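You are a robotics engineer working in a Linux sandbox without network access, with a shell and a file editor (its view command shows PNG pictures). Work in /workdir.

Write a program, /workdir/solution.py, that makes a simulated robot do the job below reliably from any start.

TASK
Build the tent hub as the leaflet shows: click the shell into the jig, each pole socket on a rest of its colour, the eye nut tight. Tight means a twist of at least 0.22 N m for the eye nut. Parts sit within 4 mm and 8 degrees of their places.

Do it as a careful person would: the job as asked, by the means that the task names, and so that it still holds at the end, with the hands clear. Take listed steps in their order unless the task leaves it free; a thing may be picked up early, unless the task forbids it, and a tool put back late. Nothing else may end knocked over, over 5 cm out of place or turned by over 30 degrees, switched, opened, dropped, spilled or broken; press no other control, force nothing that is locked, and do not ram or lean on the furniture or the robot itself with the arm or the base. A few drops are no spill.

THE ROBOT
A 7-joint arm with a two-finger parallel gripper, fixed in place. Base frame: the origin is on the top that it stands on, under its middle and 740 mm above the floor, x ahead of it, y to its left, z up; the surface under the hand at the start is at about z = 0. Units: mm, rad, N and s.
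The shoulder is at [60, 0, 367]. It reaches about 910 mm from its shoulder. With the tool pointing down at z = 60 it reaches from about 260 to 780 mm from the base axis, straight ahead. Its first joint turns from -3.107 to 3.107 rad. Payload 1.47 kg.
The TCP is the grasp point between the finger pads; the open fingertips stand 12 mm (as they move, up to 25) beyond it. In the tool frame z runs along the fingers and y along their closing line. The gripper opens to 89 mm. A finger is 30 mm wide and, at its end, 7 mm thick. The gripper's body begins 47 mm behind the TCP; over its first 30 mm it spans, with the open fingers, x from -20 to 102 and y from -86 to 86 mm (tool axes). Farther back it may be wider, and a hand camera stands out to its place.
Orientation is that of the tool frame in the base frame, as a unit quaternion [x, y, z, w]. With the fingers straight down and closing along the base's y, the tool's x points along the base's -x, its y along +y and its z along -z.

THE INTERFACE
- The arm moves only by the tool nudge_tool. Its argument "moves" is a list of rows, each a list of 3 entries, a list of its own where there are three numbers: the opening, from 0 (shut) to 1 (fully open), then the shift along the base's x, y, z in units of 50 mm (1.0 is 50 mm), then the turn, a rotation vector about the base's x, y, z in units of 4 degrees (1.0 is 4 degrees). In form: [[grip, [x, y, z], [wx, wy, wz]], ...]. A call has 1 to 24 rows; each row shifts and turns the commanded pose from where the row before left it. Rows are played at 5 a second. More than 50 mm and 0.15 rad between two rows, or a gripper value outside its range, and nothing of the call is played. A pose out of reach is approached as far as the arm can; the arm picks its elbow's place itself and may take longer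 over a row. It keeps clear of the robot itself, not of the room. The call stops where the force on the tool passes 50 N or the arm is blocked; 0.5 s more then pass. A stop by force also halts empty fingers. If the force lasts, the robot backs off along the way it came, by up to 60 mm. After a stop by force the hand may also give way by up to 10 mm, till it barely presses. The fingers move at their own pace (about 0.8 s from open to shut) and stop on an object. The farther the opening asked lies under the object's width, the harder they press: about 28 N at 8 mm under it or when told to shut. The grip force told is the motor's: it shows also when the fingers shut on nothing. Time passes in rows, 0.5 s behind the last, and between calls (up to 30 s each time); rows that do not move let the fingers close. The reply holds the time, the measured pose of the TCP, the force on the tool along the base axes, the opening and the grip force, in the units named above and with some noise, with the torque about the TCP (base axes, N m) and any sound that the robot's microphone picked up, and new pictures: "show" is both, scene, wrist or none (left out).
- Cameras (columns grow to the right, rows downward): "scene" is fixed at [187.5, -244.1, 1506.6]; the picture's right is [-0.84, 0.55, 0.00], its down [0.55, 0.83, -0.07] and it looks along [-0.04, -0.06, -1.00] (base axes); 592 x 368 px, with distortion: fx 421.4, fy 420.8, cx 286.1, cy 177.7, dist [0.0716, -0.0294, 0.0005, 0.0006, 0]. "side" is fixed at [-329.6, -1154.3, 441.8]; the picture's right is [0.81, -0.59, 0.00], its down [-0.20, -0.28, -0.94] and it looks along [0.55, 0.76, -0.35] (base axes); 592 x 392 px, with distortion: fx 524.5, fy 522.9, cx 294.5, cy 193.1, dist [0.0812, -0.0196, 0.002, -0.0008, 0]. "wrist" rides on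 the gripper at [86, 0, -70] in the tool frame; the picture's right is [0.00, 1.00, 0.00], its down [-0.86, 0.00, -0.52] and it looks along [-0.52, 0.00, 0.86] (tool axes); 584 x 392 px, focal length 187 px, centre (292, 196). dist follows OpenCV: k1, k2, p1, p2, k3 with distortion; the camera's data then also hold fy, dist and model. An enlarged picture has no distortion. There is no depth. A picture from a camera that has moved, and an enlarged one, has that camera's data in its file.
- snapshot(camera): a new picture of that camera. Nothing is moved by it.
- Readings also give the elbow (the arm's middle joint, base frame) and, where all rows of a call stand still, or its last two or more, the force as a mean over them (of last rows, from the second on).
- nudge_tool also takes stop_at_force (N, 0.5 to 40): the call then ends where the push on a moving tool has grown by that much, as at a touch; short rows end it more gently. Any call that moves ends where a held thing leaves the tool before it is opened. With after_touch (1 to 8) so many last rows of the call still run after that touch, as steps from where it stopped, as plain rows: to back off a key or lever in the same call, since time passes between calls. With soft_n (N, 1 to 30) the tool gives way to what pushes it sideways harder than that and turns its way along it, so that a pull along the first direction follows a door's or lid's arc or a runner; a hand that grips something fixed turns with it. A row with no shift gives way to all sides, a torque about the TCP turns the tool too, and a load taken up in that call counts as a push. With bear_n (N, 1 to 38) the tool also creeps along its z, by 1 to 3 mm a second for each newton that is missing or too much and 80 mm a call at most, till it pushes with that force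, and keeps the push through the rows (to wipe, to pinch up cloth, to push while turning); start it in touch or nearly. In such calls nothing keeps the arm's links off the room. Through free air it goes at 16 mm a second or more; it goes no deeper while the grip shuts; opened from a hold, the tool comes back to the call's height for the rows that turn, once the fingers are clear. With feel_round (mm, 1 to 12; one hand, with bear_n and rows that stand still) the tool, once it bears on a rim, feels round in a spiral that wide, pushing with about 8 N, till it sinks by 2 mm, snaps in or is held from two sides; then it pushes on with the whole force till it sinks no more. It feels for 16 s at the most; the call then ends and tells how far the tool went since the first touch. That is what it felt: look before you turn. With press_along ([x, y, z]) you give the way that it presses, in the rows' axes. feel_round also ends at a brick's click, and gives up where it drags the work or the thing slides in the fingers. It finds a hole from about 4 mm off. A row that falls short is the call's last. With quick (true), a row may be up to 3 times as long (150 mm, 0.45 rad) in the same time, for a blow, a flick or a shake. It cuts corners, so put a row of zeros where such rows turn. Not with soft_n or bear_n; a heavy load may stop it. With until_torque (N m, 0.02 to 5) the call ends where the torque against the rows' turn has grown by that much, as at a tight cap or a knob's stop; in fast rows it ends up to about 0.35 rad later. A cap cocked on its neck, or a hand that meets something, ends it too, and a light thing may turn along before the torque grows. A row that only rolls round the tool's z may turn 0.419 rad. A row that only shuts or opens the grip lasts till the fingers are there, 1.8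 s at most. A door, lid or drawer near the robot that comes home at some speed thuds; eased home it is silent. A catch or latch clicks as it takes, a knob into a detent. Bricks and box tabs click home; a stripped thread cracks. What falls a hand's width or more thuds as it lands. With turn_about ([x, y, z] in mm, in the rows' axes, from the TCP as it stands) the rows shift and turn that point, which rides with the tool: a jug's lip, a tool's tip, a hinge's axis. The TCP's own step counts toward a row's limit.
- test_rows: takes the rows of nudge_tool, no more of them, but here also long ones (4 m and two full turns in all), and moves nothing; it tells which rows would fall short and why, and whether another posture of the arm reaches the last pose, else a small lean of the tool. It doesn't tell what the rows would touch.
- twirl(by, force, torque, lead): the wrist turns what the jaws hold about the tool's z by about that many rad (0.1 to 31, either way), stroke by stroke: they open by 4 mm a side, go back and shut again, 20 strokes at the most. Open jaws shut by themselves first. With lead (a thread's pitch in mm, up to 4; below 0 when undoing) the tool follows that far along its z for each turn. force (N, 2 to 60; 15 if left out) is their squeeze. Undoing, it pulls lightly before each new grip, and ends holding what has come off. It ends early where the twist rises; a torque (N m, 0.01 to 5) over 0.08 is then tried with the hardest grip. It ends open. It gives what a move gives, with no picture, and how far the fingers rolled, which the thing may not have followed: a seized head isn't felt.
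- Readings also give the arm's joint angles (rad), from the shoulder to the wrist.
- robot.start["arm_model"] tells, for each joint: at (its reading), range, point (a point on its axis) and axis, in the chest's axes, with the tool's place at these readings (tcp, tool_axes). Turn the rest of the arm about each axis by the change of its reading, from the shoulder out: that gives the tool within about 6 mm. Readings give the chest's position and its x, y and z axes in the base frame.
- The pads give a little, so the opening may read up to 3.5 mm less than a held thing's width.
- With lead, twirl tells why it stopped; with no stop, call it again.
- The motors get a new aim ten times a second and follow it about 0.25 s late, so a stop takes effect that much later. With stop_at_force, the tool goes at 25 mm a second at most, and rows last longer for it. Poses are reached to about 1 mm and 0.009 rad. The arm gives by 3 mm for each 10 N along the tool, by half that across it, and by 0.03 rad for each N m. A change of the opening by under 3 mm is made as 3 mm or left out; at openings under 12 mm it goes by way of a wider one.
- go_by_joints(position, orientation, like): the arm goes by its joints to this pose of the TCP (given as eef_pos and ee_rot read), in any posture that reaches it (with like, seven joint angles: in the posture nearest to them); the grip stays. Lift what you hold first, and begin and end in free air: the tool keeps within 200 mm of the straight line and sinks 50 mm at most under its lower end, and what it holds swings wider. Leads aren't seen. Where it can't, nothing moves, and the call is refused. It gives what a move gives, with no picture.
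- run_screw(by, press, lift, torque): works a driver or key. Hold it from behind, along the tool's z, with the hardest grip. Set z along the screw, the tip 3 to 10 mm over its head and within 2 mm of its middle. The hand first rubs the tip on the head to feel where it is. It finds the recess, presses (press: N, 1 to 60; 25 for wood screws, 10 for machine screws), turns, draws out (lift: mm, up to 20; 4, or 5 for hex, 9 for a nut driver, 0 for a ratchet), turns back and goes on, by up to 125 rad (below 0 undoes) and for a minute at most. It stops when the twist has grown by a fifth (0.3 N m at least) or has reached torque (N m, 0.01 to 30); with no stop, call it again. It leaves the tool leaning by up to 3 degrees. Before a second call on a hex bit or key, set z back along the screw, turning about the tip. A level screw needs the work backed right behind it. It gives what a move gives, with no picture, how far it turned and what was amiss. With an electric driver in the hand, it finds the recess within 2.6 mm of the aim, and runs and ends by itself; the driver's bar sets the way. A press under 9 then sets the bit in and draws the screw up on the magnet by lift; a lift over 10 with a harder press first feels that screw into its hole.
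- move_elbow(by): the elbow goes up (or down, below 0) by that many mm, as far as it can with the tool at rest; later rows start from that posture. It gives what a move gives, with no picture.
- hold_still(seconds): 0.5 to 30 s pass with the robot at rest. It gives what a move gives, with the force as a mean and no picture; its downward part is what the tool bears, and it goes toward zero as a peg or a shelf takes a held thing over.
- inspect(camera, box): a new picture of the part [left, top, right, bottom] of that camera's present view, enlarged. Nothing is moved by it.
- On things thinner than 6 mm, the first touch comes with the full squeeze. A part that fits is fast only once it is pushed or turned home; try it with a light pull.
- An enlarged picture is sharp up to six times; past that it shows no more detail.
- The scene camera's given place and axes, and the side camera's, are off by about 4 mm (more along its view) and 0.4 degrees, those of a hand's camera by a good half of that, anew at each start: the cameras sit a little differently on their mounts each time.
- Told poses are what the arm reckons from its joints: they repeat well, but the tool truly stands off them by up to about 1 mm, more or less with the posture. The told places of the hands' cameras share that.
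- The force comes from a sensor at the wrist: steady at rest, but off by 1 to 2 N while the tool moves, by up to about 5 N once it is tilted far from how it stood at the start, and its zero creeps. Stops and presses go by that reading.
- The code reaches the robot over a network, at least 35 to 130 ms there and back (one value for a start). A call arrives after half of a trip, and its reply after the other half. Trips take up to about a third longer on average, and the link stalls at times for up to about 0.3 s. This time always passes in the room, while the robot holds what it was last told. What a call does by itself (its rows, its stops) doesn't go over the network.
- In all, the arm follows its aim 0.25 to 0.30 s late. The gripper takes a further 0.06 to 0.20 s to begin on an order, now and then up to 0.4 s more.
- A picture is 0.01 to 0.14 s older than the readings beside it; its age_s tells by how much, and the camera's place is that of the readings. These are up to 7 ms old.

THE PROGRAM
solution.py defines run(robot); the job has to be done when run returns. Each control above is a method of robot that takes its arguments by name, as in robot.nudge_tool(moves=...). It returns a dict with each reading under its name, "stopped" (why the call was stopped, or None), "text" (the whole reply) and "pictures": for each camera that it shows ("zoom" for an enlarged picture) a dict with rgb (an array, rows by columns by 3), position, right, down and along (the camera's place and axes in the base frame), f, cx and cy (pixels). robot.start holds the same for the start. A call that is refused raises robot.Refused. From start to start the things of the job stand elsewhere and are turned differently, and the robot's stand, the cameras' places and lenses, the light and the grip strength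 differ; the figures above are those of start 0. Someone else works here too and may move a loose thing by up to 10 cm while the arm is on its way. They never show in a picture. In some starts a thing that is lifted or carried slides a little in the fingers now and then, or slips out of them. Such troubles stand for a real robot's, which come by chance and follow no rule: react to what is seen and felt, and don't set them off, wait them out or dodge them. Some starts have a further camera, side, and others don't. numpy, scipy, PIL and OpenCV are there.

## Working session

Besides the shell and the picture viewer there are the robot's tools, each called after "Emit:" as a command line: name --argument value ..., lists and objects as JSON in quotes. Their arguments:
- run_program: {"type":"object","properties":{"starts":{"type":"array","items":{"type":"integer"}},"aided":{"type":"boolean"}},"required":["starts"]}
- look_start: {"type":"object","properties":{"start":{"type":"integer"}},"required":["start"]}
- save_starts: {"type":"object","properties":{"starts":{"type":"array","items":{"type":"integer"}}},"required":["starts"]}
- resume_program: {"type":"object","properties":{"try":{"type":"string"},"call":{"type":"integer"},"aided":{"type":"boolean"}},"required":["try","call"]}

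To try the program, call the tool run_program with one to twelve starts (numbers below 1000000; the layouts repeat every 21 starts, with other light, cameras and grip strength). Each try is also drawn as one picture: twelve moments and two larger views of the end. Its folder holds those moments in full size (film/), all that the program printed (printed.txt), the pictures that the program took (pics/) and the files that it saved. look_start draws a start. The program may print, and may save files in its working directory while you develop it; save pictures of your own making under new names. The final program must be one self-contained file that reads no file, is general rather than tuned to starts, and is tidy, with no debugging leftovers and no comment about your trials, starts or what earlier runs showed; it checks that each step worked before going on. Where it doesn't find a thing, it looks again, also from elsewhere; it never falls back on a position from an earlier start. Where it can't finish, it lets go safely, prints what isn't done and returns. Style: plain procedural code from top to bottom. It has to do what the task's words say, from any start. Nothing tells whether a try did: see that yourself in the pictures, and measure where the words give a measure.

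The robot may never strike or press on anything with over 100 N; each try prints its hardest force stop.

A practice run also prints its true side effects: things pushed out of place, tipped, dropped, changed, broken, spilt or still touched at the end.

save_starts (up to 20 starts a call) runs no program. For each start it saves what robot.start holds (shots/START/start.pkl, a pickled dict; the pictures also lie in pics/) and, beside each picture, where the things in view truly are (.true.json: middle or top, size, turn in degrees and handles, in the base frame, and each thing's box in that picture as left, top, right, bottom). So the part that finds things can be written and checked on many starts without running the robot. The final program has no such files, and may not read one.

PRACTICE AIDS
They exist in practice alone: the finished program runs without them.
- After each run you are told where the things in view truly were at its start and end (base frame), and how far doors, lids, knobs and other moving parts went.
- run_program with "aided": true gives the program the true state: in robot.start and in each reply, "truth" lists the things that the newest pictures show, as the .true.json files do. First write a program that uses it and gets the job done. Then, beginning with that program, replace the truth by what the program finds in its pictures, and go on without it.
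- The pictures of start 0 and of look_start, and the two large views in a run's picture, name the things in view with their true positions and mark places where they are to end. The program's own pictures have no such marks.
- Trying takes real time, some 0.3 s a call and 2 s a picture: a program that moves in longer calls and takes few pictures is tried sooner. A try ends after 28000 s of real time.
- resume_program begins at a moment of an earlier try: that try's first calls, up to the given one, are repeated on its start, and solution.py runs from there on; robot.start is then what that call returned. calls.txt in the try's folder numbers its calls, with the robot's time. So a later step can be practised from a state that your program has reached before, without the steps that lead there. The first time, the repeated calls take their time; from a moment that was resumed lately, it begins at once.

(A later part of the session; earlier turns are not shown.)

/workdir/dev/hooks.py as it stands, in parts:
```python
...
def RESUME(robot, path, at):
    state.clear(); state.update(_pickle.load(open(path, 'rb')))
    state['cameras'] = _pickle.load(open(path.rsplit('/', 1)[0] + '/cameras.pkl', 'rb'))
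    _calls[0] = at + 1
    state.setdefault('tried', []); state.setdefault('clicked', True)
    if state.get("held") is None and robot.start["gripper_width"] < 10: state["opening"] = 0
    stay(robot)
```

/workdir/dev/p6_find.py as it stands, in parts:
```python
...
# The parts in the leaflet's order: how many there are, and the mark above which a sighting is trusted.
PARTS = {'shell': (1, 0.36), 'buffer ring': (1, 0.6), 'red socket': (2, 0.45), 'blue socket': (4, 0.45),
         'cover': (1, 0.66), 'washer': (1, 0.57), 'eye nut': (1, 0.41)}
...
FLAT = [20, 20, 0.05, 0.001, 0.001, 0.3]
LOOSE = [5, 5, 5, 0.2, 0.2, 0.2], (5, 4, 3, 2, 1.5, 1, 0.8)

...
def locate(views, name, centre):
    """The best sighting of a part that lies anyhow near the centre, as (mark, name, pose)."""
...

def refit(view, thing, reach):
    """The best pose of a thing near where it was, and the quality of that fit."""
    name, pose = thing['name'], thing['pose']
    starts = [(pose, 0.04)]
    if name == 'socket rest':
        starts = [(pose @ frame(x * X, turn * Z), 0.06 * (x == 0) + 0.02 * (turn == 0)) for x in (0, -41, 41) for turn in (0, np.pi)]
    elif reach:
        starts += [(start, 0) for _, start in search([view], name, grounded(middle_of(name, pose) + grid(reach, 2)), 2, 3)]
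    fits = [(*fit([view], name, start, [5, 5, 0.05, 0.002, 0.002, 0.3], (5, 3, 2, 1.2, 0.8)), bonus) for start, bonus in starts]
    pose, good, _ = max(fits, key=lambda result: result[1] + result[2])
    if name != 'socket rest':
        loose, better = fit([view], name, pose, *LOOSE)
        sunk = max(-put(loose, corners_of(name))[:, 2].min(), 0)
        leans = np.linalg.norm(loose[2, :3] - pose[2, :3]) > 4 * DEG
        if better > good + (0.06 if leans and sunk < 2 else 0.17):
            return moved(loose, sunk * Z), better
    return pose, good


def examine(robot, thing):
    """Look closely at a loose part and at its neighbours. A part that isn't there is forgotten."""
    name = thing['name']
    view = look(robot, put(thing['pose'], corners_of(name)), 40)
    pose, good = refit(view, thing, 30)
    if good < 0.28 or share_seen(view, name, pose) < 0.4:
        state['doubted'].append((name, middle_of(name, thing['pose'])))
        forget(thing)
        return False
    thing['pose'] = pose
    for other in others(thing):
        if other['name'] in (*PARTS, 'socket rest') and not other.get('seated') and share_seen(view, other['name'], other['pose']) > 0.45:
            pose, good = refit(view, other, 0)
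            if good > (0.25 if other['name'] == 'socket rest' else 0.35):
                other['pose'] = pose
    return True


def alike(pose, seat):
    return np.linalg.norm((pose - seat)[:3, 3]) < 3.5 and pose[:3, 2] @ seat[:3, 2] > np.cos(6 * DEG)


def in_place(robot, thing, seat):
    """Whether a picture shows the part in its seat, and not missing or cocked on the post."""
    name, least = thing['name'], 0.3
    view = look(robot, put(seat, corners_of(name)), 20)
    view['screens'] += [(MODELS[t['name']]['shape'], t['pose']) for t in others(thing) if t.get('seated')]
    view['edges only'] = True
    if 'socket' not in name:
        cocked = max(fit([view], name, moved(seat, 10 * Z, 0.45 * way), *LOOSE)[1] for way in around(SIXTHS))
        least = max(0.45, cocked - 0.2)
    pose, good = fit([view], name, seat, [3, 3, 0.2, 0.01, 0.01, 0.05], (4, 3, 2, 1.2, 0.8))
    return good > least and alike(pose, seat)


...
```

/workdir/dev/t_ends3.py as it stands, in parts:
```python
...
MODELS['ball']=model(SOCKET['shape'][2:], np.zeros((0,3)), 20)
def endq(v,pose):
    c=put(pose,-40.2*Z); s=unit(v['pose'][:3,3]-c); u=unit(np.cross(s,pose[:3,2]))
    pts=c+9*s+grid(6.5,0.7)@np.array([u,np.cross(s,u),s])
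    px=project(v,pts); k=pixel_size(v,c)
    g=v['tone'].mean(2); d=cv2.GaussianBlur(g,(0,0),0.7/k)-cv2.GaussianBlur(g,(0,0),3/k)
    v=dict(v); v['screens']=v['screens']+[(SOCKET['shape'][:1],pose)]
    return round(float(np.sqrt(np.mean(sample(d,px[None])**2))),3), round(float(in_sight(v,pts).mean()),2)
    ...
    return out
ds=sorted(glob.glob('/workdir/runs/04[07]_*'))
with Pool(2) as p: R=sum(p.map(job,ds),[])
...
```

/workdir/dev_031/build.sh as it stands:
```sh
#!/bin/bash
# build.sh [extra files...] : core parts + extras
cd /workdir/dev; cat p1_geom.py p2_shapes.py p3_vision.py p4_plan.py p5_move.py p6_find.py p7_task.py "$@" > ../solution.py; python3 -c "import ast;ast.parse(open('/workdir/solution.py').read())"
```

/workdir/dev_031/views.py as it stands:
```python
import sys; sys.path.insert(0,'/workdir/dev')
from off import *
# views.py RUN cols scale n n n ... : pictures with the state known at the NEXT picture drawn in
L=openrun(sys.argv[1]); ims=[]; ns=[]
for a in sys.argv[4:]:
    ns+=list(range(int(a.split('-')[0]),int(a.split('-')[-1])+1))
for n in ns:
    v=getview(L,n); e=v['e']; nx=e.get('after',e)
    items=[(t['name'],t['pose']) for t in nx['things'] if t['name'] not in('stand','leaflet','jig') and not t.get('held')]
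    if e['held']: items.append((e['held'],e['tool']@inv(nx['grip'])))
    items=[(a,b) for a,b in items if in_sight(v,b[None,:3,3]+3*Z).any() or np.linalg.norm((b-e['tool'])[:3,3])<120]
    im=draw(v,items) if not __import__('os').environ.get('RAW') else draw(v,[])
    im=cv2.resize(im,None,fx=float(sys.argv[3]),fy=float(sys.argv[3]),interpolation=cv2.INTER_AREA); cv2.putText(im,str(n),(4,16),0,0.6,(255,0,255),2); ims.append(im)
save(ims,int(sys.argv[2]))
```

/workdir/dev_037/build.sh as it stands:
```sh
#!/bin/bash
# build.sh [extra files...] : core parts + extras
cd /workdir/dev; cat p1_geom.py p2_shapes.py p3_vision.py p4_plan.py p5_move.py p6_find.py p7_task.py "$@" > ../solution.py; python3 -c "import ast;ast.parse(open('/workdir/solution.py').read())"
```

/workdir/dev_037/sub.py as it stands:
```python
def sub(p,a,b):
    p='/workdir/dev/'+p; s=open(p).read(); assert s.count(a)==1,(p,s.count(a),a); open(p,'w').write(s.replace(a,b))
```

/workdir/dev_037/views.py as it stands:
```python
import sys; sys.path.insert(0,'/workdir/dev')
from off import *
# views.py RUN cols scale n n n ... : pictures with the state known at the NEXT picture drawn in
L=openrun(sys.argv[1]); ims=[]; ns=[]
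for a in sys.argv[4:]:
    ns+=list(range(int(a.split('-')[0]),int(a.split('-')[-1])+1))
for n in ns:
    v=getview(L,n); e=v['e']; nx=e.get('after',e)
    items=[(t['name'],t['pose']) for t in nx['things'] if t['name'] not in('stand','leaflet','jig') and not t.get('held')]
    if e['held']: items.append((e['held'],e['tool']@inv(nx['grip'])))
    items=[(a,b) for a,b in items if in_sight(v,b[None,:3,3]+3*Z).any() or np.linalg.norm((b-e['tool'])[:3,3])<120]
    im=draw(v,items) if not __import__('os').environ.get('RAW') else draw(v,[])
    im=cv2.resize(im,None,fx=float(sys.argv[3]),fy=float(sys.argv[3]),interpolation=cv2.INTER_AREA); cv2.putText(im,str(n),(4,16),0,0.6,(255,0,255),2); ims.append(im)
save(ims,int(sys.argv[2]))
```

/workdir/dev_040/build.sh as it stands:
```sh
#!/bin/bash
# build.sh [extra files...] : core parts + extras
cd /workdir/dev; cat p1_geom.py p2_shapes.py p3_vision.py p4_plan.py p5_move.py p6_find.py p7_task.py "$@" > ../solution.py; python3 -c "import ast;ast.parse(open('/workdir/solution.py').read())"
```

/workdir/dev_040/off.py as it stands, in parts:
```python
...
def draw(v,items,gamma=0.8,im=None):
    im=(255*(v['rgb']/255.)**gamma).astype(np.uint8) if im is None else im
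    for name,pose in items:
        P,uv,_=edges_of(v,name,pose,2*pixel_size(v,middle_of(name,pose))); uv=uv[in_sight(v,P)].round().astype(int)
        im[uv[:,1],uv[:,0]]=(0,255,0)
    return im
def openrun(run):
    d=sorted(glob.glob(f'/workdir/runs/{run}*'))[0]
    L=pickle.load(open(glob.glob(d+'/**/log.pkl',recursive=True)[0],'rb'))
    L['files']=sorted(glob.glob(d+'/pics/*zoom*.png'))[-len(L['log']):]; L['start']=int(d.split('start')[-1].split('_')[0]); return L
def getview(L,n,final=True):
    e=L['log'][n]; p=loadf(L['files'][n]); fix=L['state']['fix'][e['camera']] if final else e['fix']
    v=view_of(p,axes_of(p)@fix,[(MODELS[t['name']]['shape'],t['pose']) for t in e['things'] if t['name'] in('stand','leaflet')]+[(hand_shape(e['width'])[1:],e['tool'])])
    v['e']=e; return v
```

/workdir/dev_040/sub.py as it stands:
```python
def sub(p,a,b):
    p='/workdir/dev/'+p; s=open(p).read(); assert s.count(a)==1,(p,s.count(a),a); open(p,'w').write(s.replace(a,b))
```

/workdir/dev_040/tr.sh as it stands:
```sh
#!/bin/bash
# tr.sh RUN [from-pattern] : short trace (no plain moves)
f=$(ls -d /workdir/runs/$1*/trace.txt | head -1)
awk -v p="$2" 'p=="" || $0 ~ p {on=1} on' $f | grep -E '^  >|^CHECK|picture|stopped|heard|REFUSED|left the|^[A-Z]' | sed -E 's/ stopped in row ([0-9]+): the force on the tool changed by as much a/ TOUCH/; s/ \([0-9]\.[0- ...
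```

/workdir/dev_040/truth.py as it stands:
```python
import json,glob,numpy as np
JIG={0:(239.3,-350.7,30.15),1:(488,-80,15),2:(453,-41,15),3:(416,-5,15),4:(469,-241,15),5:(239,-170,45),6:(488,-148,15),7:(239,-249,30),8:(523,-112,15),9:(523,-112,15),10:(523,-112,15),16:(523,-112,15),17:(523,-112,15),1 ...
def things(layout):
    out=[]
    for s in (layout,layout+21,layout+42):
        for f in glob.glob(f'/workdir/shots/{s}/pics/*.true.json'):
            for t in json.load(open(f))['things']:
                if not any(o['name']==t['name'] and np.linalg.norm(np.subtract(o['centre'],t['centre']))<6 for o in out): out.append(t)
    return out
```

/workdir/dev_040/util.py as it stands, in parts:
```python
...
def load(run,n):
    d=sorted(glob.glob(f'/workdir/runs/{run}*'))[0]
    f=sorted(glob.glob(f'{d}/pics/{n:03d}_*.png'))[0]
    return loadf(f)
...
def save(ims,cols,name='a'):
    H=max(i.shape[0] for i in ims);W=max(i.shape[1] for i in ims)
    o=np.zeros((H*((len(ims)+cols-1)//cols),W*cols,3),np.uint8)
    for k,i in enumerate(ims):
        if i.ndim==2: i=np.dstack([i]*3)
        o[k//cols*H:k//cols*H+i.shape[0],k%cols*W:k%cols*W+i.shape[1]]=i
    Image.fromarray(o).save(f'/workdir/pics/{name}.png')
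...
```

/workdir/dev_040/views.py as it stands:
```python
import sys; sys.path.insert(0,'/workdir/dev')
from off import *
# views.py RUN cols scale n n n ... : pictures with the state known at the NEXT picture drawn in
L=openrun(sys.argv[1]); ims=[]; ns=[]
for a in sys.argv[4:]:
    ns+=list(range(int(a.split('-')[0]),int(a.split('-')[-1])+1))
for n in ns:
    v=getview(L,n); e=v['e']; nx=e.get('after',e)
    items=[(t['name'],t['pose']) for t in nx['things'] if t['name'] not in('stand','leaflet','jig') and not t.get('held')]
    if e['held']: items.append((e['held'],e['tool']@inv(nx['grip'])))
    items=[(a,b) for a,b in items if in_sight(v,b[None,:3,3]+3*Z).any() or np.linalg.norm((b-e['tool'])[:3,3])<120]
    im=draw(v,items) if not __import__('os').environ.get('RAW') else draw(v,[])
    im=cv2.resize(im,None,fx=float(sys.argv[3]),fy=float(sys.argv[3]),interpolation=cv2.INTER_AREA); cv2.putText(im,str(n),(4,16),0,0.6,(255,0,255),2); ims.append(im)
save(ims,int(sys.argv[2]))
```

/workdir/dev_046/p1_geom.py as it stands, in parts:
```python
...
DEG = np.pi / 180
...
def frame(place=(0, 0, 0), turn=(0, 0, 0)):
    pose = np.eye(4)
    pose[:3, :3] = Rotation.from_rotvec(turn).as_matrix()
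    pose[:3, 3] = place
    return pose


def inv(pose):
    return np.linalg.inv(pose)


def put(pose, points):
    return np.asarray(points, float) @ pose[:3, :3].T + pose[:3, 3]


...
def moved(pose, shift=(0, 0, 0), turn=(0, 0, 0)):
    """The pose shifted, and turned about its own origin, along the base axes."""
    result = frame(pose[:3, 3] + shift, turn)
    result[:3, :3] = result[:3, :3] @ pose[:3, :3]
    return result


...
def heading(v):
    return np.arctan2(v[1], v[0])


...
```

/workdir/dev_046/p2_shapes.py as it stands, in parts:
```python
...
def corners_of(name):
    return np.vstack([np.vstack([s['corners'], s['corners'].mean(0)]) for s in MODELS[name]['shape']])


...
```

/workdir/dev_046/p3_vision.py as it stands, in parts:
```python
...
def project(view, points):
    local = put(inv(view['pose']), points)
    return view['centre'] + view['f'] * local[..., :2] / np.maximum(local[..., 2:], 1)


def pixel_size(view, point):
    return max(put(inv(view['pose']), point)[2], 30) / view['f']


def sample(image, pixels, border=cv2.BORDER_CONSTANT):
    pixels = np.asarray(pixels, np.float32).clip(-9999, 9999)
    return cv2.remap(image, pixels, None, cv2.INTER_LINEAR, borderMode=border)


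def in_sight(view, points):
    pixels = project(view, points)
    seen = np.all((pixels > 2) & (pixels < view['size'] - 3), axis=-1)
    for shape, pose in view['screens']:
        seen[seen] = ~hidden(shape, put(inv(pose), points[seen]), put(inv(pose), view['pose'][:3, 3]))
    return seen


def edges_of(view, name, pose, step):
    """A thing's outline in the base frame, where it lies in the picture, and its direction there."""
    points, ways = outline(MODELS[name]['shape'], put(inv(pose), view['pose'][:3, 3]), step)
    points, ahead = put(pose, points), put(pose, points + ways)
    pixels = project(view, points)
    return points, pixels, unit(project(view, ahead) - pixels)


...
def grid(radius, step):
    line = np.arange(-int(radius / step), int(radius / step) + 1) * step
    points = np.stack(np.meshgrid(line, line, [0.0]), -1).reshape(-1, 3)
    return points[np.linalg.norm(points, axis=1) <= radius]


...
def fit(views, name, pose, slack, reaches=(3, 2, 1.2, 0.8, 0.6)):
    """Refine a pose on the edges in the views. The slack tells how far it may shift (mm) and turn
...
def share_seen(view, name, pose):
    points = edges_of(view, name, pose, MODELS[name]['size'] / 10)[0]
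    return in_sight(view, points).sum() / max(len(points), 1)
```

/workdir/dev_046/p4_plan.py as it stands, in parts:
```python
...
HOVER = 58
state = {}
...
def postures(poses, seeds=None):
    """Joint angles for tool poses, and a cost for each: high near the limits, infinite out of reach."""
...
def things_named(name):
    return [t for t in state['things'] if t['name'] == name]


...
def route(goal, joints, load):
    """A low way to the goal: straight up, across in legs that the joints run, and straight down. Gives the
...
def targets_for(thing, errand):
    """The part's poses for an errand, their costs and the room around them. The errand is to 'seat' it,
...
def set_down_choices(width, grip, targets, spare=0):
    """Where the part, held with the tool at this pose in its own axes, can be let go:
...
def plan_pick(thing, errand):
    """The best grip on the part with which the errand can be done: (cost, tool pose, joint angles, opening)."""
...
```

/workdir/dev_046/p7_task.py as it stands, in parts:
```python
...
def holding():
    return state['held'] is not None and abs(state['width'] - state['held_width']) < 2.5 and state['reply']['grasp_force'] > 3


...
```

```bash
cd /workdir/dev; python3 - <<'E'
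import pickle,numpy as np
R=pickle.load(open('/tmp/ends.pkl','rb'))
for k,cap,neutral in ((4,.05,None),(5,.05,None),(5,.05,.02),(5,.04,None),(8,.04,None)):
  for kind in ('ex','in'):
    r=[x for x in R if x[0]==kind]
    s=lambda v,seen: min(v,cap) if neutral is None or seen>.7 else neutral
    m=[(round(x[3]+k*s(x[5],x[6])-x[4]-k*s(x[7],x[8]),2),x[1][9:],x[2]) for x in r]
    print(k,cap,neutral,kind,[(float(a),b,c) for a,b,c in sorted(m)[:7]])
E
```

```text
4 0.05 None ex [(-0.23, '80', 40), (0.03, '80', 49), (0.05, '8', 57), (0.06, '8', 53), (0.08, '72', 26), (0.09, '66', 34), (0.09, '72', 27)]
4 0.05 None in [(-0.13, '80', 42), (0.01, '80', 57), (0.09, '74', 33), (0.1, '57', 60), (0.1, '63', 38), (0.1, '66', 36), (0.1, '66', 57)]
5 0.05 None ex [(-0.28, '80', 40), (0.03, '80', 49), (0.06, '8', 53), (0.06, '8', 57), (0.07, '72', 26), (0.08, '65', 33), (0.08, '66', 34)]
5 0.05 None in [(-0.16, '80', 42), (0.0, '80', 57), (0.09, '74', 33), (0.1, '57', 60), (0.1, '63', 38), (0.1, '66', 36), (0.1, '66', 57)]
5 0.05 0.02 ex [(-0.28, '80', 40), (0.06, '8', 53), (0.06, '8', 57), (0.07, '72', 26), (0.08, '65', 33), (0.08, '66', 34), (0.09, '63', 39)]
5 0.05 0.02 in [(-0.16, '80', 42), (-0.04, '70', 28), (0.0, '80', 57), (0.07, '64', 52), (0.08, '68', 33), (0.08, '78', 52), (0.08, '82', 48)]
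5 0.04 None ex [(-0.23, '80', 40), (0.03, '80', 49), (0.06, '8', 57), (0.08, '8', 53), (0.09, '72', 27), (0.09, '77', 103), (0.09, '83', 26)]
5 0.04 None in [(-0.11, '80', 42), (0.05, '80', 57), (0.08, '75', 38), (0.09, '74', 33), (0.1, '57', 60), (0.1, '63', 38), (0.1, '66', 36)]
8 0.04 None ex [(-0.34, '80', 40), (0.03, '80', 49), (0.06, '8', 57), (0.08, '8', 53), (0.08, '8', 63), (0.09, '72', 27), (0.09, '83', 26)]
8 0.04 None in [(-0.18, '80', 42), (0.04, '80', 57), (0.08, '75', 38), (0.09, '74', 33), (0.1, '57', 60), (0.1, '63', 38), (0.1, '66', 36)]
```

```bash
cd /workdir/dev; python3 - <<'E'
from sub import sub
sub('p6_find.py','''def refit(view, thing, reach):''','''def shine(view, socket):
    """How much fine light and shade there is where a socket at this pose has its steel ball."""
    ball = put(socket, -40.2 * Z)
    tone, scale = view['tone'].mean(2), pixel_size(view, ball)
    detail = cv2.GaussianBlur(tone, (0, 0), 0.7 / scale) - cv2.GaussianBlur(tone, (0, 0), 3 / scale)
    return np.sqrt(np.mean(sample(detail, project(view, ball) + grid(7, 0.7)[None, :, :2] / scale) ** 2))


def refit(view, thing, reach):''')
sub('p6_find.py','''    fits = [(*fit([view], name, start, [5, 5, 0.05, 0.002, 0.002, 0.3], (5, 3, 2, 1.2, 0.8)), bonus) for start, bonus in starts]
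    pose, good, _ = max(fits, key=lambda result: result[1] + result[2])
''','''    fits = [(*fit([view], name, start, *LEVEL), bonus) for start, bonus in starts]
    pose, good, _ = max(fits, key=lambda result: result[1] + result[2])
    if reach and 'socket' in name:
        end_for_end = fit([view], name, pose @ frame(32.3 * Z, np.pi * Y), *LEVEL)
        pose, good = max((pose, good), end_for_end, key=lambda result: result[1] + 5 * min(shine(view, result[0]), 0.05))
''')
sub('p6_find.py','LOOSE = [5','LEVEL = [5, 5, 0.05, 0.002, 0.002, 0.3], (5, 3, 2, 1.2, 0.8)\nLOOSE = [5')
sub('p6_find.py','''    return good > least and alike(pose, seat)''','''    return good > least and alike(pose, seat) and ('socket' not in name or shine(view, pose) > 0.05)''')
sub('p6_find.py','''and not missing or cocked on the post."""''','''and not missing, reversed or cocked on the post."""''')
E
cd ..; W=170 dev/tr.sh 047_start8/ 'CHECKPOINT handle eye' 2>/dev/null| head -0; awk '/CHECKPOINT handle eye/ {on=1} on' runs/047_start8/trace.txt | grep -E '^  >|^CHECK|picture' | grep -vE 'adopt  best|plan_pick' | awk '/picture/ {printf "[p%s] ", $3; next} {print}' | cut -c1-260 | head -40
```

```text
CHECKPOINT handle eye nut call 290
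[p84]   > refit eye nut q 0.26 [ 690.5 -348.9   15. ] tilt 76.0 yaw 153.4 moved [ 0.8  1.4 -0. ] (0.4s)
  > pick eye nut stand False (2.0s)
[p85] [p86] [p87]   > locate eye nut mark -0.25 [ 691.2 -349.8   16.1] tilt 76.2 yaw 152.7 (16.4s)
[p88] [p89] [p90] [p91] [p92] [p93] [p94] [p95] [p96] [p97] [p98] [p99] [p100] [p101] [p102] [p103] [p104] [p105] [p106] [p107] [p108] [p109] [p110] [p111] [p112] [p113] [p114] [p115] [p116] [p117]   > adopt eye nut [ 695.7 -345.3   15. ] tilt 76.0 yaw 158.8 b
  > survey missing [] (66.7s)
CHECKPOINT handle eye nut call 339
[p118]   > refit eye nut q 0.28 [ 690.5 -348.9   15. ] tilt 76.0 yaw 153.7 moved [-5.2 -3.5 -0. ] (0.4s)
  > pick eye nut stand False (1.7s)
[p119] [p120] [p121]   > locate eye nut mark -0.29 [ 604.2 -186.    48.7] tilt 89.5 yaw -124.0 (18.5s)
[p122] [p123] [p124] [p125] [p126] [p127] [p128] [p129] [p130] [p131] [p132] [p133] [p134] [p135] [p136] [p137] [p138] [p139] [p140] [p141] [p142] [p143] [p144] [p145] [p146] [p147] [p148] [p149] [p150] [p151]   > adopt eye nut [ 695.7 -345.5   15. ] tilt 76.0
  > survey missing [] (61.5s)
CHECKPOINT handle eye nut call 388
[p152]   > refit eye nut q 0.28 [ 690.2 -349.1   15. ] tilt 76.0 yaw 153.4 moved [-5.5 -3.7 -0. ] (0.4s)
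  > pick eye nut stand True (2.6s)
[p153]   > examine_held eye nut True [15.4 -0.1 38.5] change [ 0.9 -0.1  1.1] turn [ 0.  0. -0.] q [0.33 0.52 0.52 0.52] (0.2s)
  > set_down left 0.2 part [ 455.3 -424.8    2.7] tilt 12.0 yaw -79.8 target [ 455.1 -424.1    2.5] tilt 12.0 yaw -80.0 (0.0s)
CHECKPOINT handle eye nut call 410
[p154]   > refit eye nut q 0.12 [ 454.3 -424.5    0. ] tilt 0.1 yaw -85.7 moved [-1.   0.2  0. ] (0.4s)
  > pick eye nut seat False (0.9s)
[p155] [p156] [p157]   > locate eye nut mark -0.28 [ 451.8 -424.6    0.3] tilt 1.4 yaw 95.3 (13.0s)
[p158] [p159] [p160] [p161] [p162] [p163] [p164] [p165] [p166] [p167] [p168] [p169] [p170] [p171] [p172] [p173] [p174] [p175] [p176] [p177] [p178] [p179] [p180] [p181] [p182] [p183] [p184] [p185] [p186] [p187]   > survey missing ['eye nut'] (59.7s)
[p188] [p189] [p190]   > locate eye nut mark -0.31 [ 453.3 -426.     1.2] tilt 5.9 yaw 93.0 (14.8s)
[p191] [p192] [p193] [p194] [p195] [p196] [p197] [p198] [p199] [p200] [p201] [p202] [p203] [p204] [p205] [p206] [p207] [p208] [p209] [p210] [p211] [p212] [p213] [p214] [p215] [p216] [p217] [p218] [p219] [p220]   > survey missing ['eye nut'] (62.2s)
[p221] [p222] [p223]   > locate eye nut mark -0.27 [ 453.5 -425.5    0.8] tilt 3.7 yaw 94.2 (16.6s)
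[p224] [p225] [p226] [p227] [p228] [p229] [p230] [p231] [p232] [p233] [p234] [p235] [p236] [p237] [p238] [p239] [p240] [p241] [p242] [p243] [p244] [p245] [p246] [p247] [p248] [p249] [p250] [p251] [p252] [p253]   > survey missing ['eye nut'] (65.4s)
```

```bash
cd /workdir; RAW=1 python3 dev/views.py 047_start8 3 0.7 84-85 154-157; grep -n 'def openrun' -A3 dev/off.py | head -3; ls -d runs/047_start8*
```

```text
12:def openrun(run):
13-    d=sorted(glob.glob(f'/workdir/runs/{run}*'))[0]
14-    L=pickle.load(open(glob.glob(d+'/**/log.pkl',recursive=True)[0],'rb'))
runs/047_start8
runs/047_start80
runs/047_start81
runs/047_start82
runs/047_start83
```

View /workdir/pics/a.png

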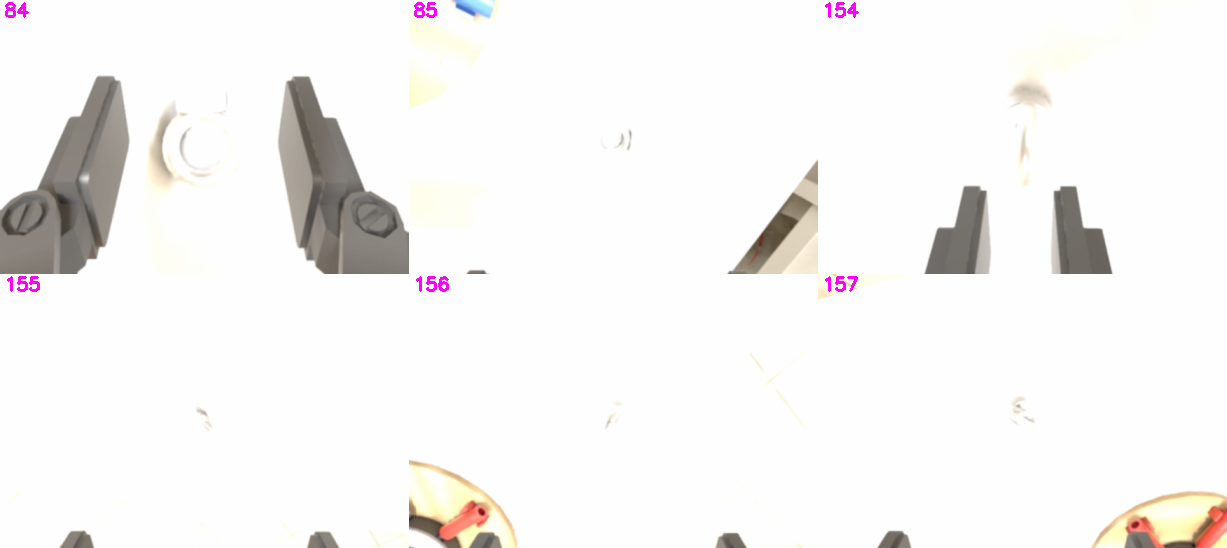

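```bash
cd /workdir/dev; cat > t_wash.py <<'E'
import sys; sys.path.insert(0,'/workdir/dev')
from off import *
import off
L=openrun('047_start8/'); state.clear(); state.update(L['state'])
def stretch(v,k,knee):
    x=v['rgb']/255
    v['tone']=(np.sqrt(x)+k*np.maximum(x-knee,0)**2/(1-knee)).astype(np.float32)
    return v
stand=frame([454.3,-424.5,0],-85.7*DEG*Z)
for k,knee in ((0,.8),(1,.7),(2,.7),(2,.85),(4,.85),(4,.7)):
    out=[]
    for n in (84,118,154):
        v=stretch(getview(L,n),k,knee); state['things']=[dict(t) for t in v['e']['things']]
        t=things_named('eye nut')[0]
        p,q=refit(v,t,30); out.append((round(float(q),2),p[:3,3].round(1).tolist(),round(heading(p[:3,0])/DEG)))
        # false: an empty place
        t2=dict(t,pose=moved(t['pose'],45*v['e']['tool'][:3,0])); out.append(round(float(refit(v,t2,10)[1]),2))
    for ns,c in (((85,86,87),[690,-349,0]),((155,156,157),[454,-424,0]),((188,189,190),[454,-424,0])):
        vs=[stretch(getview(L,n),k,knee) for n in ns]; state['things']=[dict(t) for t in vs[0]['e']['things']]
        m,_,p=locate(vs,'eye nut',np.array(c,float)); out.append((round(float(m),2),p[:3,3].round().tolist()))
    print(k,knee,out,flush=True)
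print([round(float((getview(L,n)['rgb'].min(2)>250).mean()),2) for n in range(0,160,6)])
E
OMP_NUM_THREADS=1 python3 t_wash.py
```

```text
Traceback (most recent call last):
  File "/workdir/dev/t_wash.py", line 4, in <module>
    L=openrun('047_start8/'); state.clear(); state.update(L['state'])
  File "/workdir/dev/off.py", line 14, in openrun
    L=pickle.load(open(glob.glob(d+'/**/log.pkl',recursive=True)[0],'rb'))
                       ~~~~~~~~~~~~~~~~~~~~~~~~~~~~~~~~~~~~~~~~~^^^
IndexError: list index out of range
```

```bash
cd /workdir/dev; sed -i "s#047_start8/#047_start8#" t_wash.py; OMP_NUM_THREADS=1 python3 t_wash.py
```

```text
0 0.8 [(0.26, [690.5, -348.9, 15.0], -117), 0.08, (0.28, [690.5, -348.9, 15.0], -116), 0.03, (0.12, [454.3, -424.5, 0.0], -86), 0.04, (-0.25, [691.0, -350.0, 16.0]), (-0.29, [452.0, -422.0, 1.0]), (-0.32, [491.0, -262.0, 53.0])]
1 0.7 [(0.37, [690.5, -348.9, 15.0], -117), 0.08, (0.38, [690.5, -349.0, 15.0], -116), 0.07, (0.27, [453.5, -428.4, 2.6], -79), 0.11, (-0.18, [691.0, -350.0, 17.0]), (-0.22, [452.0, -425.0, 0.0]), (-0.25, [449.0, -422.0, 1.0])]
2 0.7 [(0.41, [690.5, -348.9, 15.0], -117), 0.17, (0.41, [690.6, -349.1, 15.0], -117), 0.11, (0.26, [452.6, -424.3, 0.0], -79), 0.15, (-0.15, [691.0, -349.0, 17.0]), (-0.19, [452.0, -425.0, 0.0]), (-0.22, [449.0, -422.0, 1.0])]
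2 0.85 [(0.4, [690.5, -348.9, 15.0], -117), 0.17, (0.4, [690.7, -349.1, 15.0], -116), 0.11, (0.25, [453.3, -423.8, -0.0], -76), 0.15, (-0.15, [691.0, -349.0, 17.0]), (-0.2, [452.0, -425.0, 0.0]), (-0.22, [450.0, -421.0, 1.0])]
4 0.85 [(0.44, [690.5, -348.9, 15.0], -117), 0.21, (0.42, [690.6, -349.0, 18.9], -113), 0.16, (0.29, [453.4, -423.8, -0.0], -76), 0.21, (-0.13, [692.0, -349.0, 17.0]), (-0.17, [452.0, -425.0, 0.0]), (-0.2, [450.0, -421.0, 1.0])]
4 0.7 [(0.44, [690.5, -348.9, 15.0], -117), 0.17, (0.43, [690.8, -349.2, 15.0], -117), 0.2, (0.29, [453.3, -423.8, -0.0], -76), 0.21, (-0.13, [692.0, -348.0, 17.0]), (-0.16, [452.0, -425.0, 0.0]), (-0.2, [449.0, -421.0, 1.0])]
[0.0, 0.61, 0.6, 0.86, 0.0, 0.0, 0.79, 0.63, 0.1, 0.4, 0.35, 0.25, 0.47, 0.17, 0.67, 0.51, 0.98, 0.0, 0.0, 0.87, 0.97, 0.73, 0.0, 0.0, 0.66, 0.77, 0.93]
```

```bash
cd /workdir/dev; python3 - <<'E'
from sub import sub
sub('p6_find.py','''    if good < 0.28 or share_seen(view, name, pose) < 0.4:''','''    glare = np.mean(sample(view['rgb'], edges_of(view, name, pose, 2)[1][None]).min(-1) > 245)
    if good < 0.28 * (1 - 0.8 * glare) or share_seen(view, name, pose) < 0.4:''')
E
cat > t_wash2.py <<'E'
import sys; sys.path.insert(0,'/workdir/dev')
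from off import *
L=openrun('047_start8'); state.clear(); state.update(L['state'])
for n in (84,118,154):
    v=getview(L,n); state['things']=[dict(t) for t in v['e']['things']]
    t=things_named('eye nut')[0]
    for tt in (t,dict(t,pose=moved(t['pose'],65*v['e']['tool'][:3,0]))):
        p,q=refit(v,tt,30); g=np.mean(sample(v['rgb'], edges_of(v, 'eye nut', p, 2)[1][None]).min(-1) > 245)
        print(n,round(q,2),round(g,2),round(0.28*(1-.8*g),2),p[:3,3].round(1))
L=openrun('047_start80'); state.clear(); state.update(L['state'])
for n in (40,43,46,49):
    v=getview(L,n); state['things']=[dict(t) for t in v['e']['things']]
    t=min(things_named('blue socket'),key=lambda t:np.linalg.norm((t['pose']-v['e']['tool'])[:2,3]))
    p,q=refit(v,t,30); print(n,q,p[:3,3].round(1),heading(p[:3,2])/DEG,shine(v,p),shine(v,p@frame(32.3*Z,np.pi*Y)))
E
OMP_NUM_THREADS=1 python3 t_wash2.py; python3 - <<'E'
s=open('/workdir/dev/t_ends3.py').read()
a=s.index('def endq'); b=s.index('def job')
open('/workdir/dev/t_ends4.py','w').write(s[:a]+"def endq(v,pose): return round(float(shine(v,pose)),3),1\n"+s[b:]+'''
r=[x for x in R if x[0]=='ex']
print(sorted((round(float(x[3]+5*min(x[5],.05)-x[4]-5*min(x[7],.05)),2),x[1],x[2]) for x in r)[:8])
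''')
E
OMP_NUM_THREADS=1 python3 t_ends4.py | grep -v '^   0.*XX' | cut -c1-400 | awk 'NR<=8 || /^in/ {c=9} c-->0 || /^\[/'
```

```text
84 0.26 0.68 0.13 [ 690.5 -348.9   15. ]
84 0.09 0.68 0.13 [ 689.3 -308.4   15. ]
118 0.28 0.63 0.14 [ 690.5 -348.9   15. ]
118 0.12 0.77 0.11 [ 651.8 -335.7   15. ]
154 0.12 0.7 0.12 [ 454.3 -424.5    0. ]
154 0.02 0.27 0.22 [ 466.6 -488.     0. ]
40 0.5041451684764344 [183.2 252.4   8.9] 75.44461159273176 0.061954655 0.0040624156
43 0.5399065243279635 [481.  95.   9.] 9.972718159517601 0.049671046 0.0024095273
46 0.5179034739910681 [378.4  16.4  17. ] 64.60611587322603 0.06402595 0.0067106686
49 0.4800327296556696 [378.  -89.1   8.9] 59.165174199075736 0.07618949 0.047920316
ex 158
 by own end
   047_start80 40 0.45 0.5 0.004 1 0.062 1
   047_start8 57 0.45 0.41 0.005 1 0.002 1
   040_start57 52 0.57 0.47 0.028 1 0.001 1
   047_start74 28 0.56 0.53 0.03 1 0.007 1
   047_start8 67 0.5 0.46 0.03 1 0.003 1
   040_start64 34 0.58 0.53 0.032 1 0.004 1
   047_start8 50 0.57 0.53 0.032 1 0.0 1
   047_start8 63 0.56 0.42 0.032 1 0.041 1
   040_start65 33 0.61 0.45 0.033 1 0.063 1
   040_start72 26 0.6 0.46 0.035 1 0.054 1
   047_start8 54 0.49 0.46 0.035 1 0.002 1
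   040_start55 27 0.59 0.5 0.036 1 0.002 1
   047_start8 66 0.55 0.47 0.038 1 0.034 1
   040_start67 38 0.51 0.48 0.039 1 0.004 1
in 266
 by own end
   047_start80 42 0.39 0.38 0.015 1 0.056 1
   047_start80 57 0.47 0.41 0.037 1 0.048 1
   040_start68 42 0.49 0.37 0.072 1 0.005 1
   040_start64 52 0.52 0.37 0.073 1 0.036 1
   040_start68 45 0.45 0.34 0.074 1 0.004 1
   040_start68 33 0.57 0.43 0.075 1 0.033 1
   040_start55 39 0.49 0.37 0.076 1 0.003 1
[(-0.28, '047_start80', 40), (0.04, '047_start80', 49), (0.06, '047_start8', 53), (0.06, '047_start8', 57), (0.07, '040_start72', 26), (0.08, '040_start63', 39), (0.08, '040_start65', 33), (0.08, '040_start66', 34)]
```

```bash
cd /workdir/dev; sed -i 's/0.28 \* (1 - 0.8 \* glare)/0.28 * (1 - glare)/' p6_find.py; sed -i "s#runs/04\[07\]_\*#runs/03[789]_*#" t_ends4.py; OMP_NUM_THREADS=1 python3 t_ends4.py | cut -c1-400 | awk 'NR<=6 || /^in/ {c=7} c-->0 || /^\[/'; grep -h -B1 -A3 'go_by.*left the tool' ../runs/0{37,38,39,40,47}*/trace.txt | grep -c thud; grep -l thud ../runs/0[34]*/trace.txt; sed -n '108,119p' ../runs/047_start77/calls.txt
```

```text
ex 181
 by own end
   037_start26 52 0.55 0.43 0.0 1 0.02 1
   038_start42 31 0.61 0.47 0.0 1 0.021 1
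   038_start59 28 0.45 0.51 0.004 1 0.069 1
   039_start50 22 0.56 0.52 0.03 1 0.003 1
   039_start45 28 0.59 0.45 0.034 1 0.002 1
   039_start53 25 0.61 0.56 0.034 1 0.007 1
   037_start32 33 0.59 0.55 0.035 1 0.005 1
   037_start51 38 0.63 0.49 0.036 1 0.024 1
   038_start49 42 0.57 0.51 0.036 1 0.004 1
   038_start61 52 0.57 0.53 0.037 1 0.012 1
in 270
 by own end
   038_start59 30 0.4 0.37 0.019 1 0.046 1
   038_start59 44 0.47 0.43 0.033 1 0.054 1
   037_start26 35 0.47 0.37 0.073 1 0.028 1
   037_start26 46 0.47 0.35 0.073 1 0.005 1
   039_start47 48 0.46 0.35 0.074 1 0.004 1
[(-0.29, '038_start59', 28), (-0.01, '039_start45', 39), (0.02, '037_start26', 52), (0.04, '038_start42', 31), (0.08, '038_start44', 33), (0.08, '039_start50', 36), (0.12, '037_start37', 25), (0.12, '038_start42', 39)]
4
../runs/037_start38/trace.txt
../runs/040_start66/trace.txt
../runs/040_start72/trace.txt
../runs/047_start77/trace.txt
108 196.2 s inspect
109 200.1 s go_by_joints
110 201.5 s nudge_tool
111 201.5 s inspect
112 204.1 s nudge_tool
113 206.2 s nudge_tool
114 208.6 s nudge_tool
115 209.8 s nudge_tool
116 211.2 s nudge_tool
117 214.0 s go_by_joints
118 214.8 s nudge_tool
119 218.5 s go_by_joints
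```

```bash
cd /workdir; ls runs/047_start80 | grep -v '^cp'; python3 - <<'E'
import sys; sys.path.insert(0,'/workdir/dev')
from off import *
ims=[]
for run,n in (('039_start45',39),('037_start26',52),('038_start59',44)):
    L=openrun(run); v=getview(L,n); ims.append(draw(v,[(t['name'],t['pose']) for t in v['e']['after']['things'] if 'socket' in t['name']]))
save(ims,3)
E
grep -B3 -A3 thud runs/037_start38/trace.txt runs/040_start66/trace.txt runs/040_start72/trace.txt | cut -c1-220 | grep -E 'thud|left the|locate'
```

```text
calls.txt
cameras.pkl
film
film.png
log.pkl
pics
printed.txt
solution.py
trace.txt
runs/037_start38/trace.txt-276 nudge 5 {'stop_at_force': 8} t521 [ 382.6 -348.3   50.1] F [-0.9, 0.4, 2.0] T -0.06 w 8.3 27.4  stopped in row 5: the held thing left the tool; the commande 
runs/037_start38/trace.txt:278 nudge 1  t526 [ 391.  -326.7  220.6] F [-0.2, 0.0, 0.4] T -0.01 w 88.7 0.0   mean force: [-0.27, 0.09, 0.39] | heard: thud
runs/037_start38/trace.txt:280 go_by   t529 [ 391.4 -326.5  220.5] F [-0.4, 0.2, 0.5] T 0.0 w 88.7 0.0 [-0.74  0.13 -0.03  2.21  0.01  0.8   0.  ]  heard: thud, thud
runs/040_start66/trace.txt:180 go_by   t353 [328.3 286.4 112.2] F [-0.1, -0.3, 0.0] T 0.0 w 0.0 21.4 [0.46 0.2  0.32 2.58 0.19 0.33 1.69] the held thing left the tool; the commanded pose is now the  heard: thud | stopped
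runs/040_start72/trace.txt:89 go_by   t217 [467.4 117.1 107.1] F [1.1, -2.2, -0.4] T 0.01 w 0.0 22.3 [ 0.28  0.29 -0.    2.43  0.    0.42 -0.31] the held thing left the tool; the commanded pose is now the  heard: thud | 
```

View /workdir/pics/a.png

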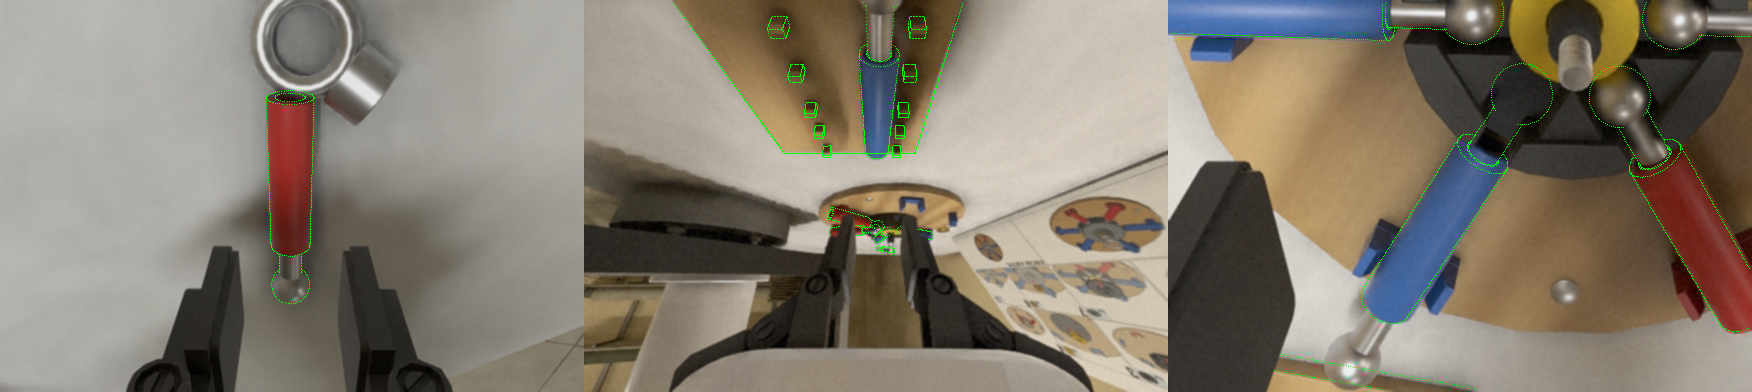

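```bash
cd /workdir/dev; python3 - <<'E'
from sub import sub
s=open('p6_find.py').read()
a=s.index('def shine'); b=s.index('def refit')
s=s[:a]+'''def shine(view, socket):
    """How much fine light and shade there is where a socket at this pose has its steel ball; middling if out of sight."""
    ball = put(socket, -40.2 * Z)
    if not in_sight(view, ball[None] + 9 * Z)[0]:
        return 0.03
    tone, scale = view['tone'].mean(2), pixel_size(view, ball)
    detail = cv2.GaussianBlur(tone, (0, 0), 0.7 / scale) - cv2.GaussianBlur(tone, (0, 0), 3 / scale)
    return np.sqrt(np.mean(sample(detail, project(view, ball) + grid(7, 0.7)[None, :, :2] / scale) ** 2))


'''+s[b:]
open('p6_find.py','w').write(s)
sub('p6_find.py','''        end_for_end = fit([view], name, pose @ frame(32.3 * Z, np.pi * Y), *LEVEL)
        pose, good = max((pose, good), end_for_end, key=lambda result: result[1] + 5 * min(shine(view, result[0]), 0.05))
''','''        ends = (pose, good, 0.04), (*fit([view], name, pose @ frame(32.3 * Z, np.pi * Y), *LEVEL), 0)
        pose, good, _ = max(ends, key=lambda end: end[1] + end[2] + 5 * min(shine(view, end[0]), 0.05))
''')
E
sed -i "s#runs/03\[789\]_\*'))#runs/03[789]_*')+glob.glob('/workdir/runs/04[07]_*'))#" t_ends4.py; OMP_NUM_THREADS=1 python3 t_ends4.py | cut -c1-400 | awk '/^in/ {c=12} c-->0 || /^\[/'
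cat > x25.py <<'E'
def run(robot):
    r = robot.hold_still(seconds=0.5)
    RESUME(robot, '/workdir/runs/047_start77/cp108.pkl', 113)
E
```

```text
in 536
 by own end
   047_start80 42 0.39 0.38 0.015 1 0.056 1
   038_start59 30 0.4 0.37 0.019 1 0.046 1
   038_start49 38 0.53 0.44 0.03 1 0.049 1
   040_start70 28 0.51 0.4 0.03 1 0.065 1
   038_start59 44 0.47 0.43 0.033 1 0.054 1
   047_start80 57 0.47 0.41 0.037 1 0.048 1
   040_start68 42 0.49 0.37 0.072 1 0.005 1
   037_start26 35 0.47 0.37 0.073 1 0.028 1
   037_start26 46 0.47 0.35 0.073 1 0.005 1
   040_start64 52 0.52 0.37 0.073 1 0.036 1
[(-0.29, '038_start59', 28), (-0.28, '047_start80', 40), (-0.01, '039_start45', 39), (0.04, '047_start80', 49), (0.06, '047_start8', 53), (0.06, '047_start8', 57), (0.07, '040_start72', 26), (0.08, '038_start44', 33)]
```

```bash
cd /workdir/dev; python3 - <<'E'
from sub import sub
sub('p6_find.py','''def shine(view, socket):
    """How much fine light and shade there is where a socket at this pose has its steel ball; middling if out of sight."""''','''def shine(view, socket, unseen=0.03):
    """How much fine light and shade there is where a socket at this pose has its steel ball."""''')
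sub('p6_find.py','''        return 0.03
''','''        return unseen
''')
sub('p6_find.py',"shine(view, pose) > 0.05)","shine(view, pose, 1) > 0.05)")
E
cat > x25.py <<'E'
def run(robot):
    import json
    cfg = json.load(open('/workdir/dev/x25.json'))
    RESUME(robot, '/workdir/runs/047_start77/cp108.pkl', 113) if False else None
    Z3 = [0, 0, 0]
    def row(o, d=Z3): return [o / 89, list(d), Z3]
    r = robot.nudge_tool(moves=[row(cfg['open'])]); print(r['gripper_width'], r['grasp_force'])
    r = robot.nudge_tool(moves=[row(cfg['open'], (0, 0, 0.175))] * 4); print(r['gripper_width'], r['grasp_force'], r['stopped'])
    r = robot.go_by_joints(**cfg['go']); print(r['eef_pos'], r['gripper_width'], r['grasp_force'], r['stopped'], r['text'][-100:])
    r = robot.hold_still(seconds=3); print(r['text'][-60:])
    state['cameras'] = None
E
python3 - <<'E'
import sys; sys.path.insert(0,'/workdir/dev')
from off import *
import pickle,json
state.update(pickle.load(open('/workdir/runs/047_start77/cp108.pkl','rb')))
L=openrun('047_start77'); e=L['log'][34]; state['things']=[dict(t) for t in e['after']['things']]
for t in state['things']:
    if not t['seated']: t.pop('seated')
state['tool']=e['tool']; state['joints']=e['joints']
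t=min(things_named('red socket'),key=lambda t:np.linalg.norm((t['pose']-e['tool'])[:2,3]))
c,pose,j,o=plan_pick(t,'seat'); print(c,pose[:3,3])
state['grip']=inv(t['pose'])@pose; state['held']=t; state['held_width']=17.8; state['width']=18.5
state['tool']=moved(pose,35*Z); state['joints']=postures(state['tool'][None],j)[0][0]
ch=set_down_choices(17.8,state['grip'],targets_for(t,'seat'))
_,target,joints=min(ch,key=lambda c:c[0]+.5*abs(c[2][6]-state['joints'][6]))
hover=moved(target,HOVER*Z)@state['grip']
up,legs,down=route(hover,joints,put(inv(state['grip']),corners_of('red socket')))
print(up[:,:3,3],[(p[:3,3],a) for p,a in legs],down[:,:3,3]); print(hover.round(2))
p,a=legs[0]
json.dump(dict(open=0,go=dict(position=(p[:3,3]-state['bias']).tolist(),like=a.tolist(),orientation=Rotation.from_matrix(p[:3,:3]).as_quat().tolist())),open('/workdir/dev/x25.json','w'))
E
```

```text
4.150498179116929 [251.58 -50.12  30.68]
[[251.58 -50.12  65.68]
 [251.58 -50.12  65.68]] [(array([380.22, -62.81, 105.92]), array([-0.25,  0.06,  0.06,  2.78,  0.03,  0.27, -0.49]))] [[380.22 -62.81 105.92]
 [380.22 -62.81 105.92]]
[[  0.97   0.26   0.03 380.22]
 [  0.26  -0.97   0.01 -62.81]
 [  0.03  -0.    -1.   105.92]
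 [  0.     0.     0.     1.  ]]
```

```bash
cd /workdir/dev; ./build.sh x25.py hooks.py
```

```text
(no output)
```

Emit:
resume_program --try "047_start77" --call 114

```text
start 77: the program ran to its end; ended at 217 s after 4 calls; force stops 0; side effects: hub pole4 on the floor; picture: runs/048_start77/film.png
truly, at the start (base frame, mm): buffer ring middle [724.0, -282.0, 9.0], turned -167.0 degrees; blue pole socket middle [103.0, 261.0, 13.0], turned -56.0 degrees; blue pole socket middle [367.0, 130.0, 9.0], turned 60.0 degrees; blue pole socket middle [325.0, 231.0, 9.0], turned 106.0 degrees; blue pole socket middle [289.0, 357.0, 9.0], turned 118.0 degrees; red pole socket middle [246.0, -51.0, 9.0], turned 55.0 degrees; red pole socket middle [213.0, 72.0, 17.0], turned 40.0 degrees; hub cover middle [565.0, -374.0, 9.0], turned -142.0 degrees; thick washer middle [630.0, -234.0, 4.0], turned -97.0 degrees; hub shell middle [366.0, -267.0, 33.0], turned -106.0 degrees; eye nut middle [853.0, -186.0, 9.0], turned -155.0 degrees; leaflet middle [681.0, 60.0, 133.0], turned -38.0 degrees; socket rest middle [178.0, 121.0, 9.0], turned -50.0 degrees
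truly, at the end (base frame, mm): buffer ring middle [452.0, -42.0, 26.0], turned -147.0 degrees; blue pole socket middle [103.0, 261.0, 13.0], turned -56.0 degrees; blue pole socket middle [367.0, 130.0, 9.0], turned 60.0 degrees; blue pole socket middle [325.0, 231.0, 9.0], turned 106.0 degrees; blue pole socket middle [289.0, 357.0, 9.0], turned 118.0 degrees; red pole socket middle [989.0, -1119.0, -731.0], turned 66.0 degrees; red pole socket middle [435.0, -108.0, 26.0], turned -105.0 degrees; hub cover middle [565.0, -374.0, 9.0], turned -142.0 degrees; thick washer middle [630.0, -234.0, 4.0], turned -97.0 degrees; hub shell middle [453.0, -42.0, 38.0], turned -45.0 degrees; eye nut middle [853.0, -186.0, 9.0], turned -155.0 degrees; socket rest middle [178.0, 121.0, 9.0], turned -50.0 degrees; leaflet middle [681.0, 60.0, 133.0], turned -38.0 degrees
18.5 28.2
18.5 28.5 None
[343.0, -59.5, 90.9] 0.0 22.7 the held thing left the tool; the commanded pose is now the measured one , [0.0, 0.0, 1.0]]
stopped: the held thing left the tool; the commanded pose is now the measured one
.0, 0.0, 0.0], [0.0, 1.0, 0.0], [0.0, 0.0, 1.0]]
heard: thud
```

```bash
cd /workdir/dev; sed -i 's/"open": 0/"open": 15.3/' x25.json; cat x25.json
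```

```text
{"open": 15.3, "go": {"position": [380.42484162120144, -61.9139170250767, 105.91975397158468], "like": [-0.25491151772873777, 0.06312733875286321, 0.05877638361807622, 2.7832247149945566, 0.02932402770762619, 0.2720469347370641, -0.4861511329534234], "orientation": [0.991366624880624, 0.13046023183208086, 0.013013318050692052, -0.0017310506726627558]}}
```

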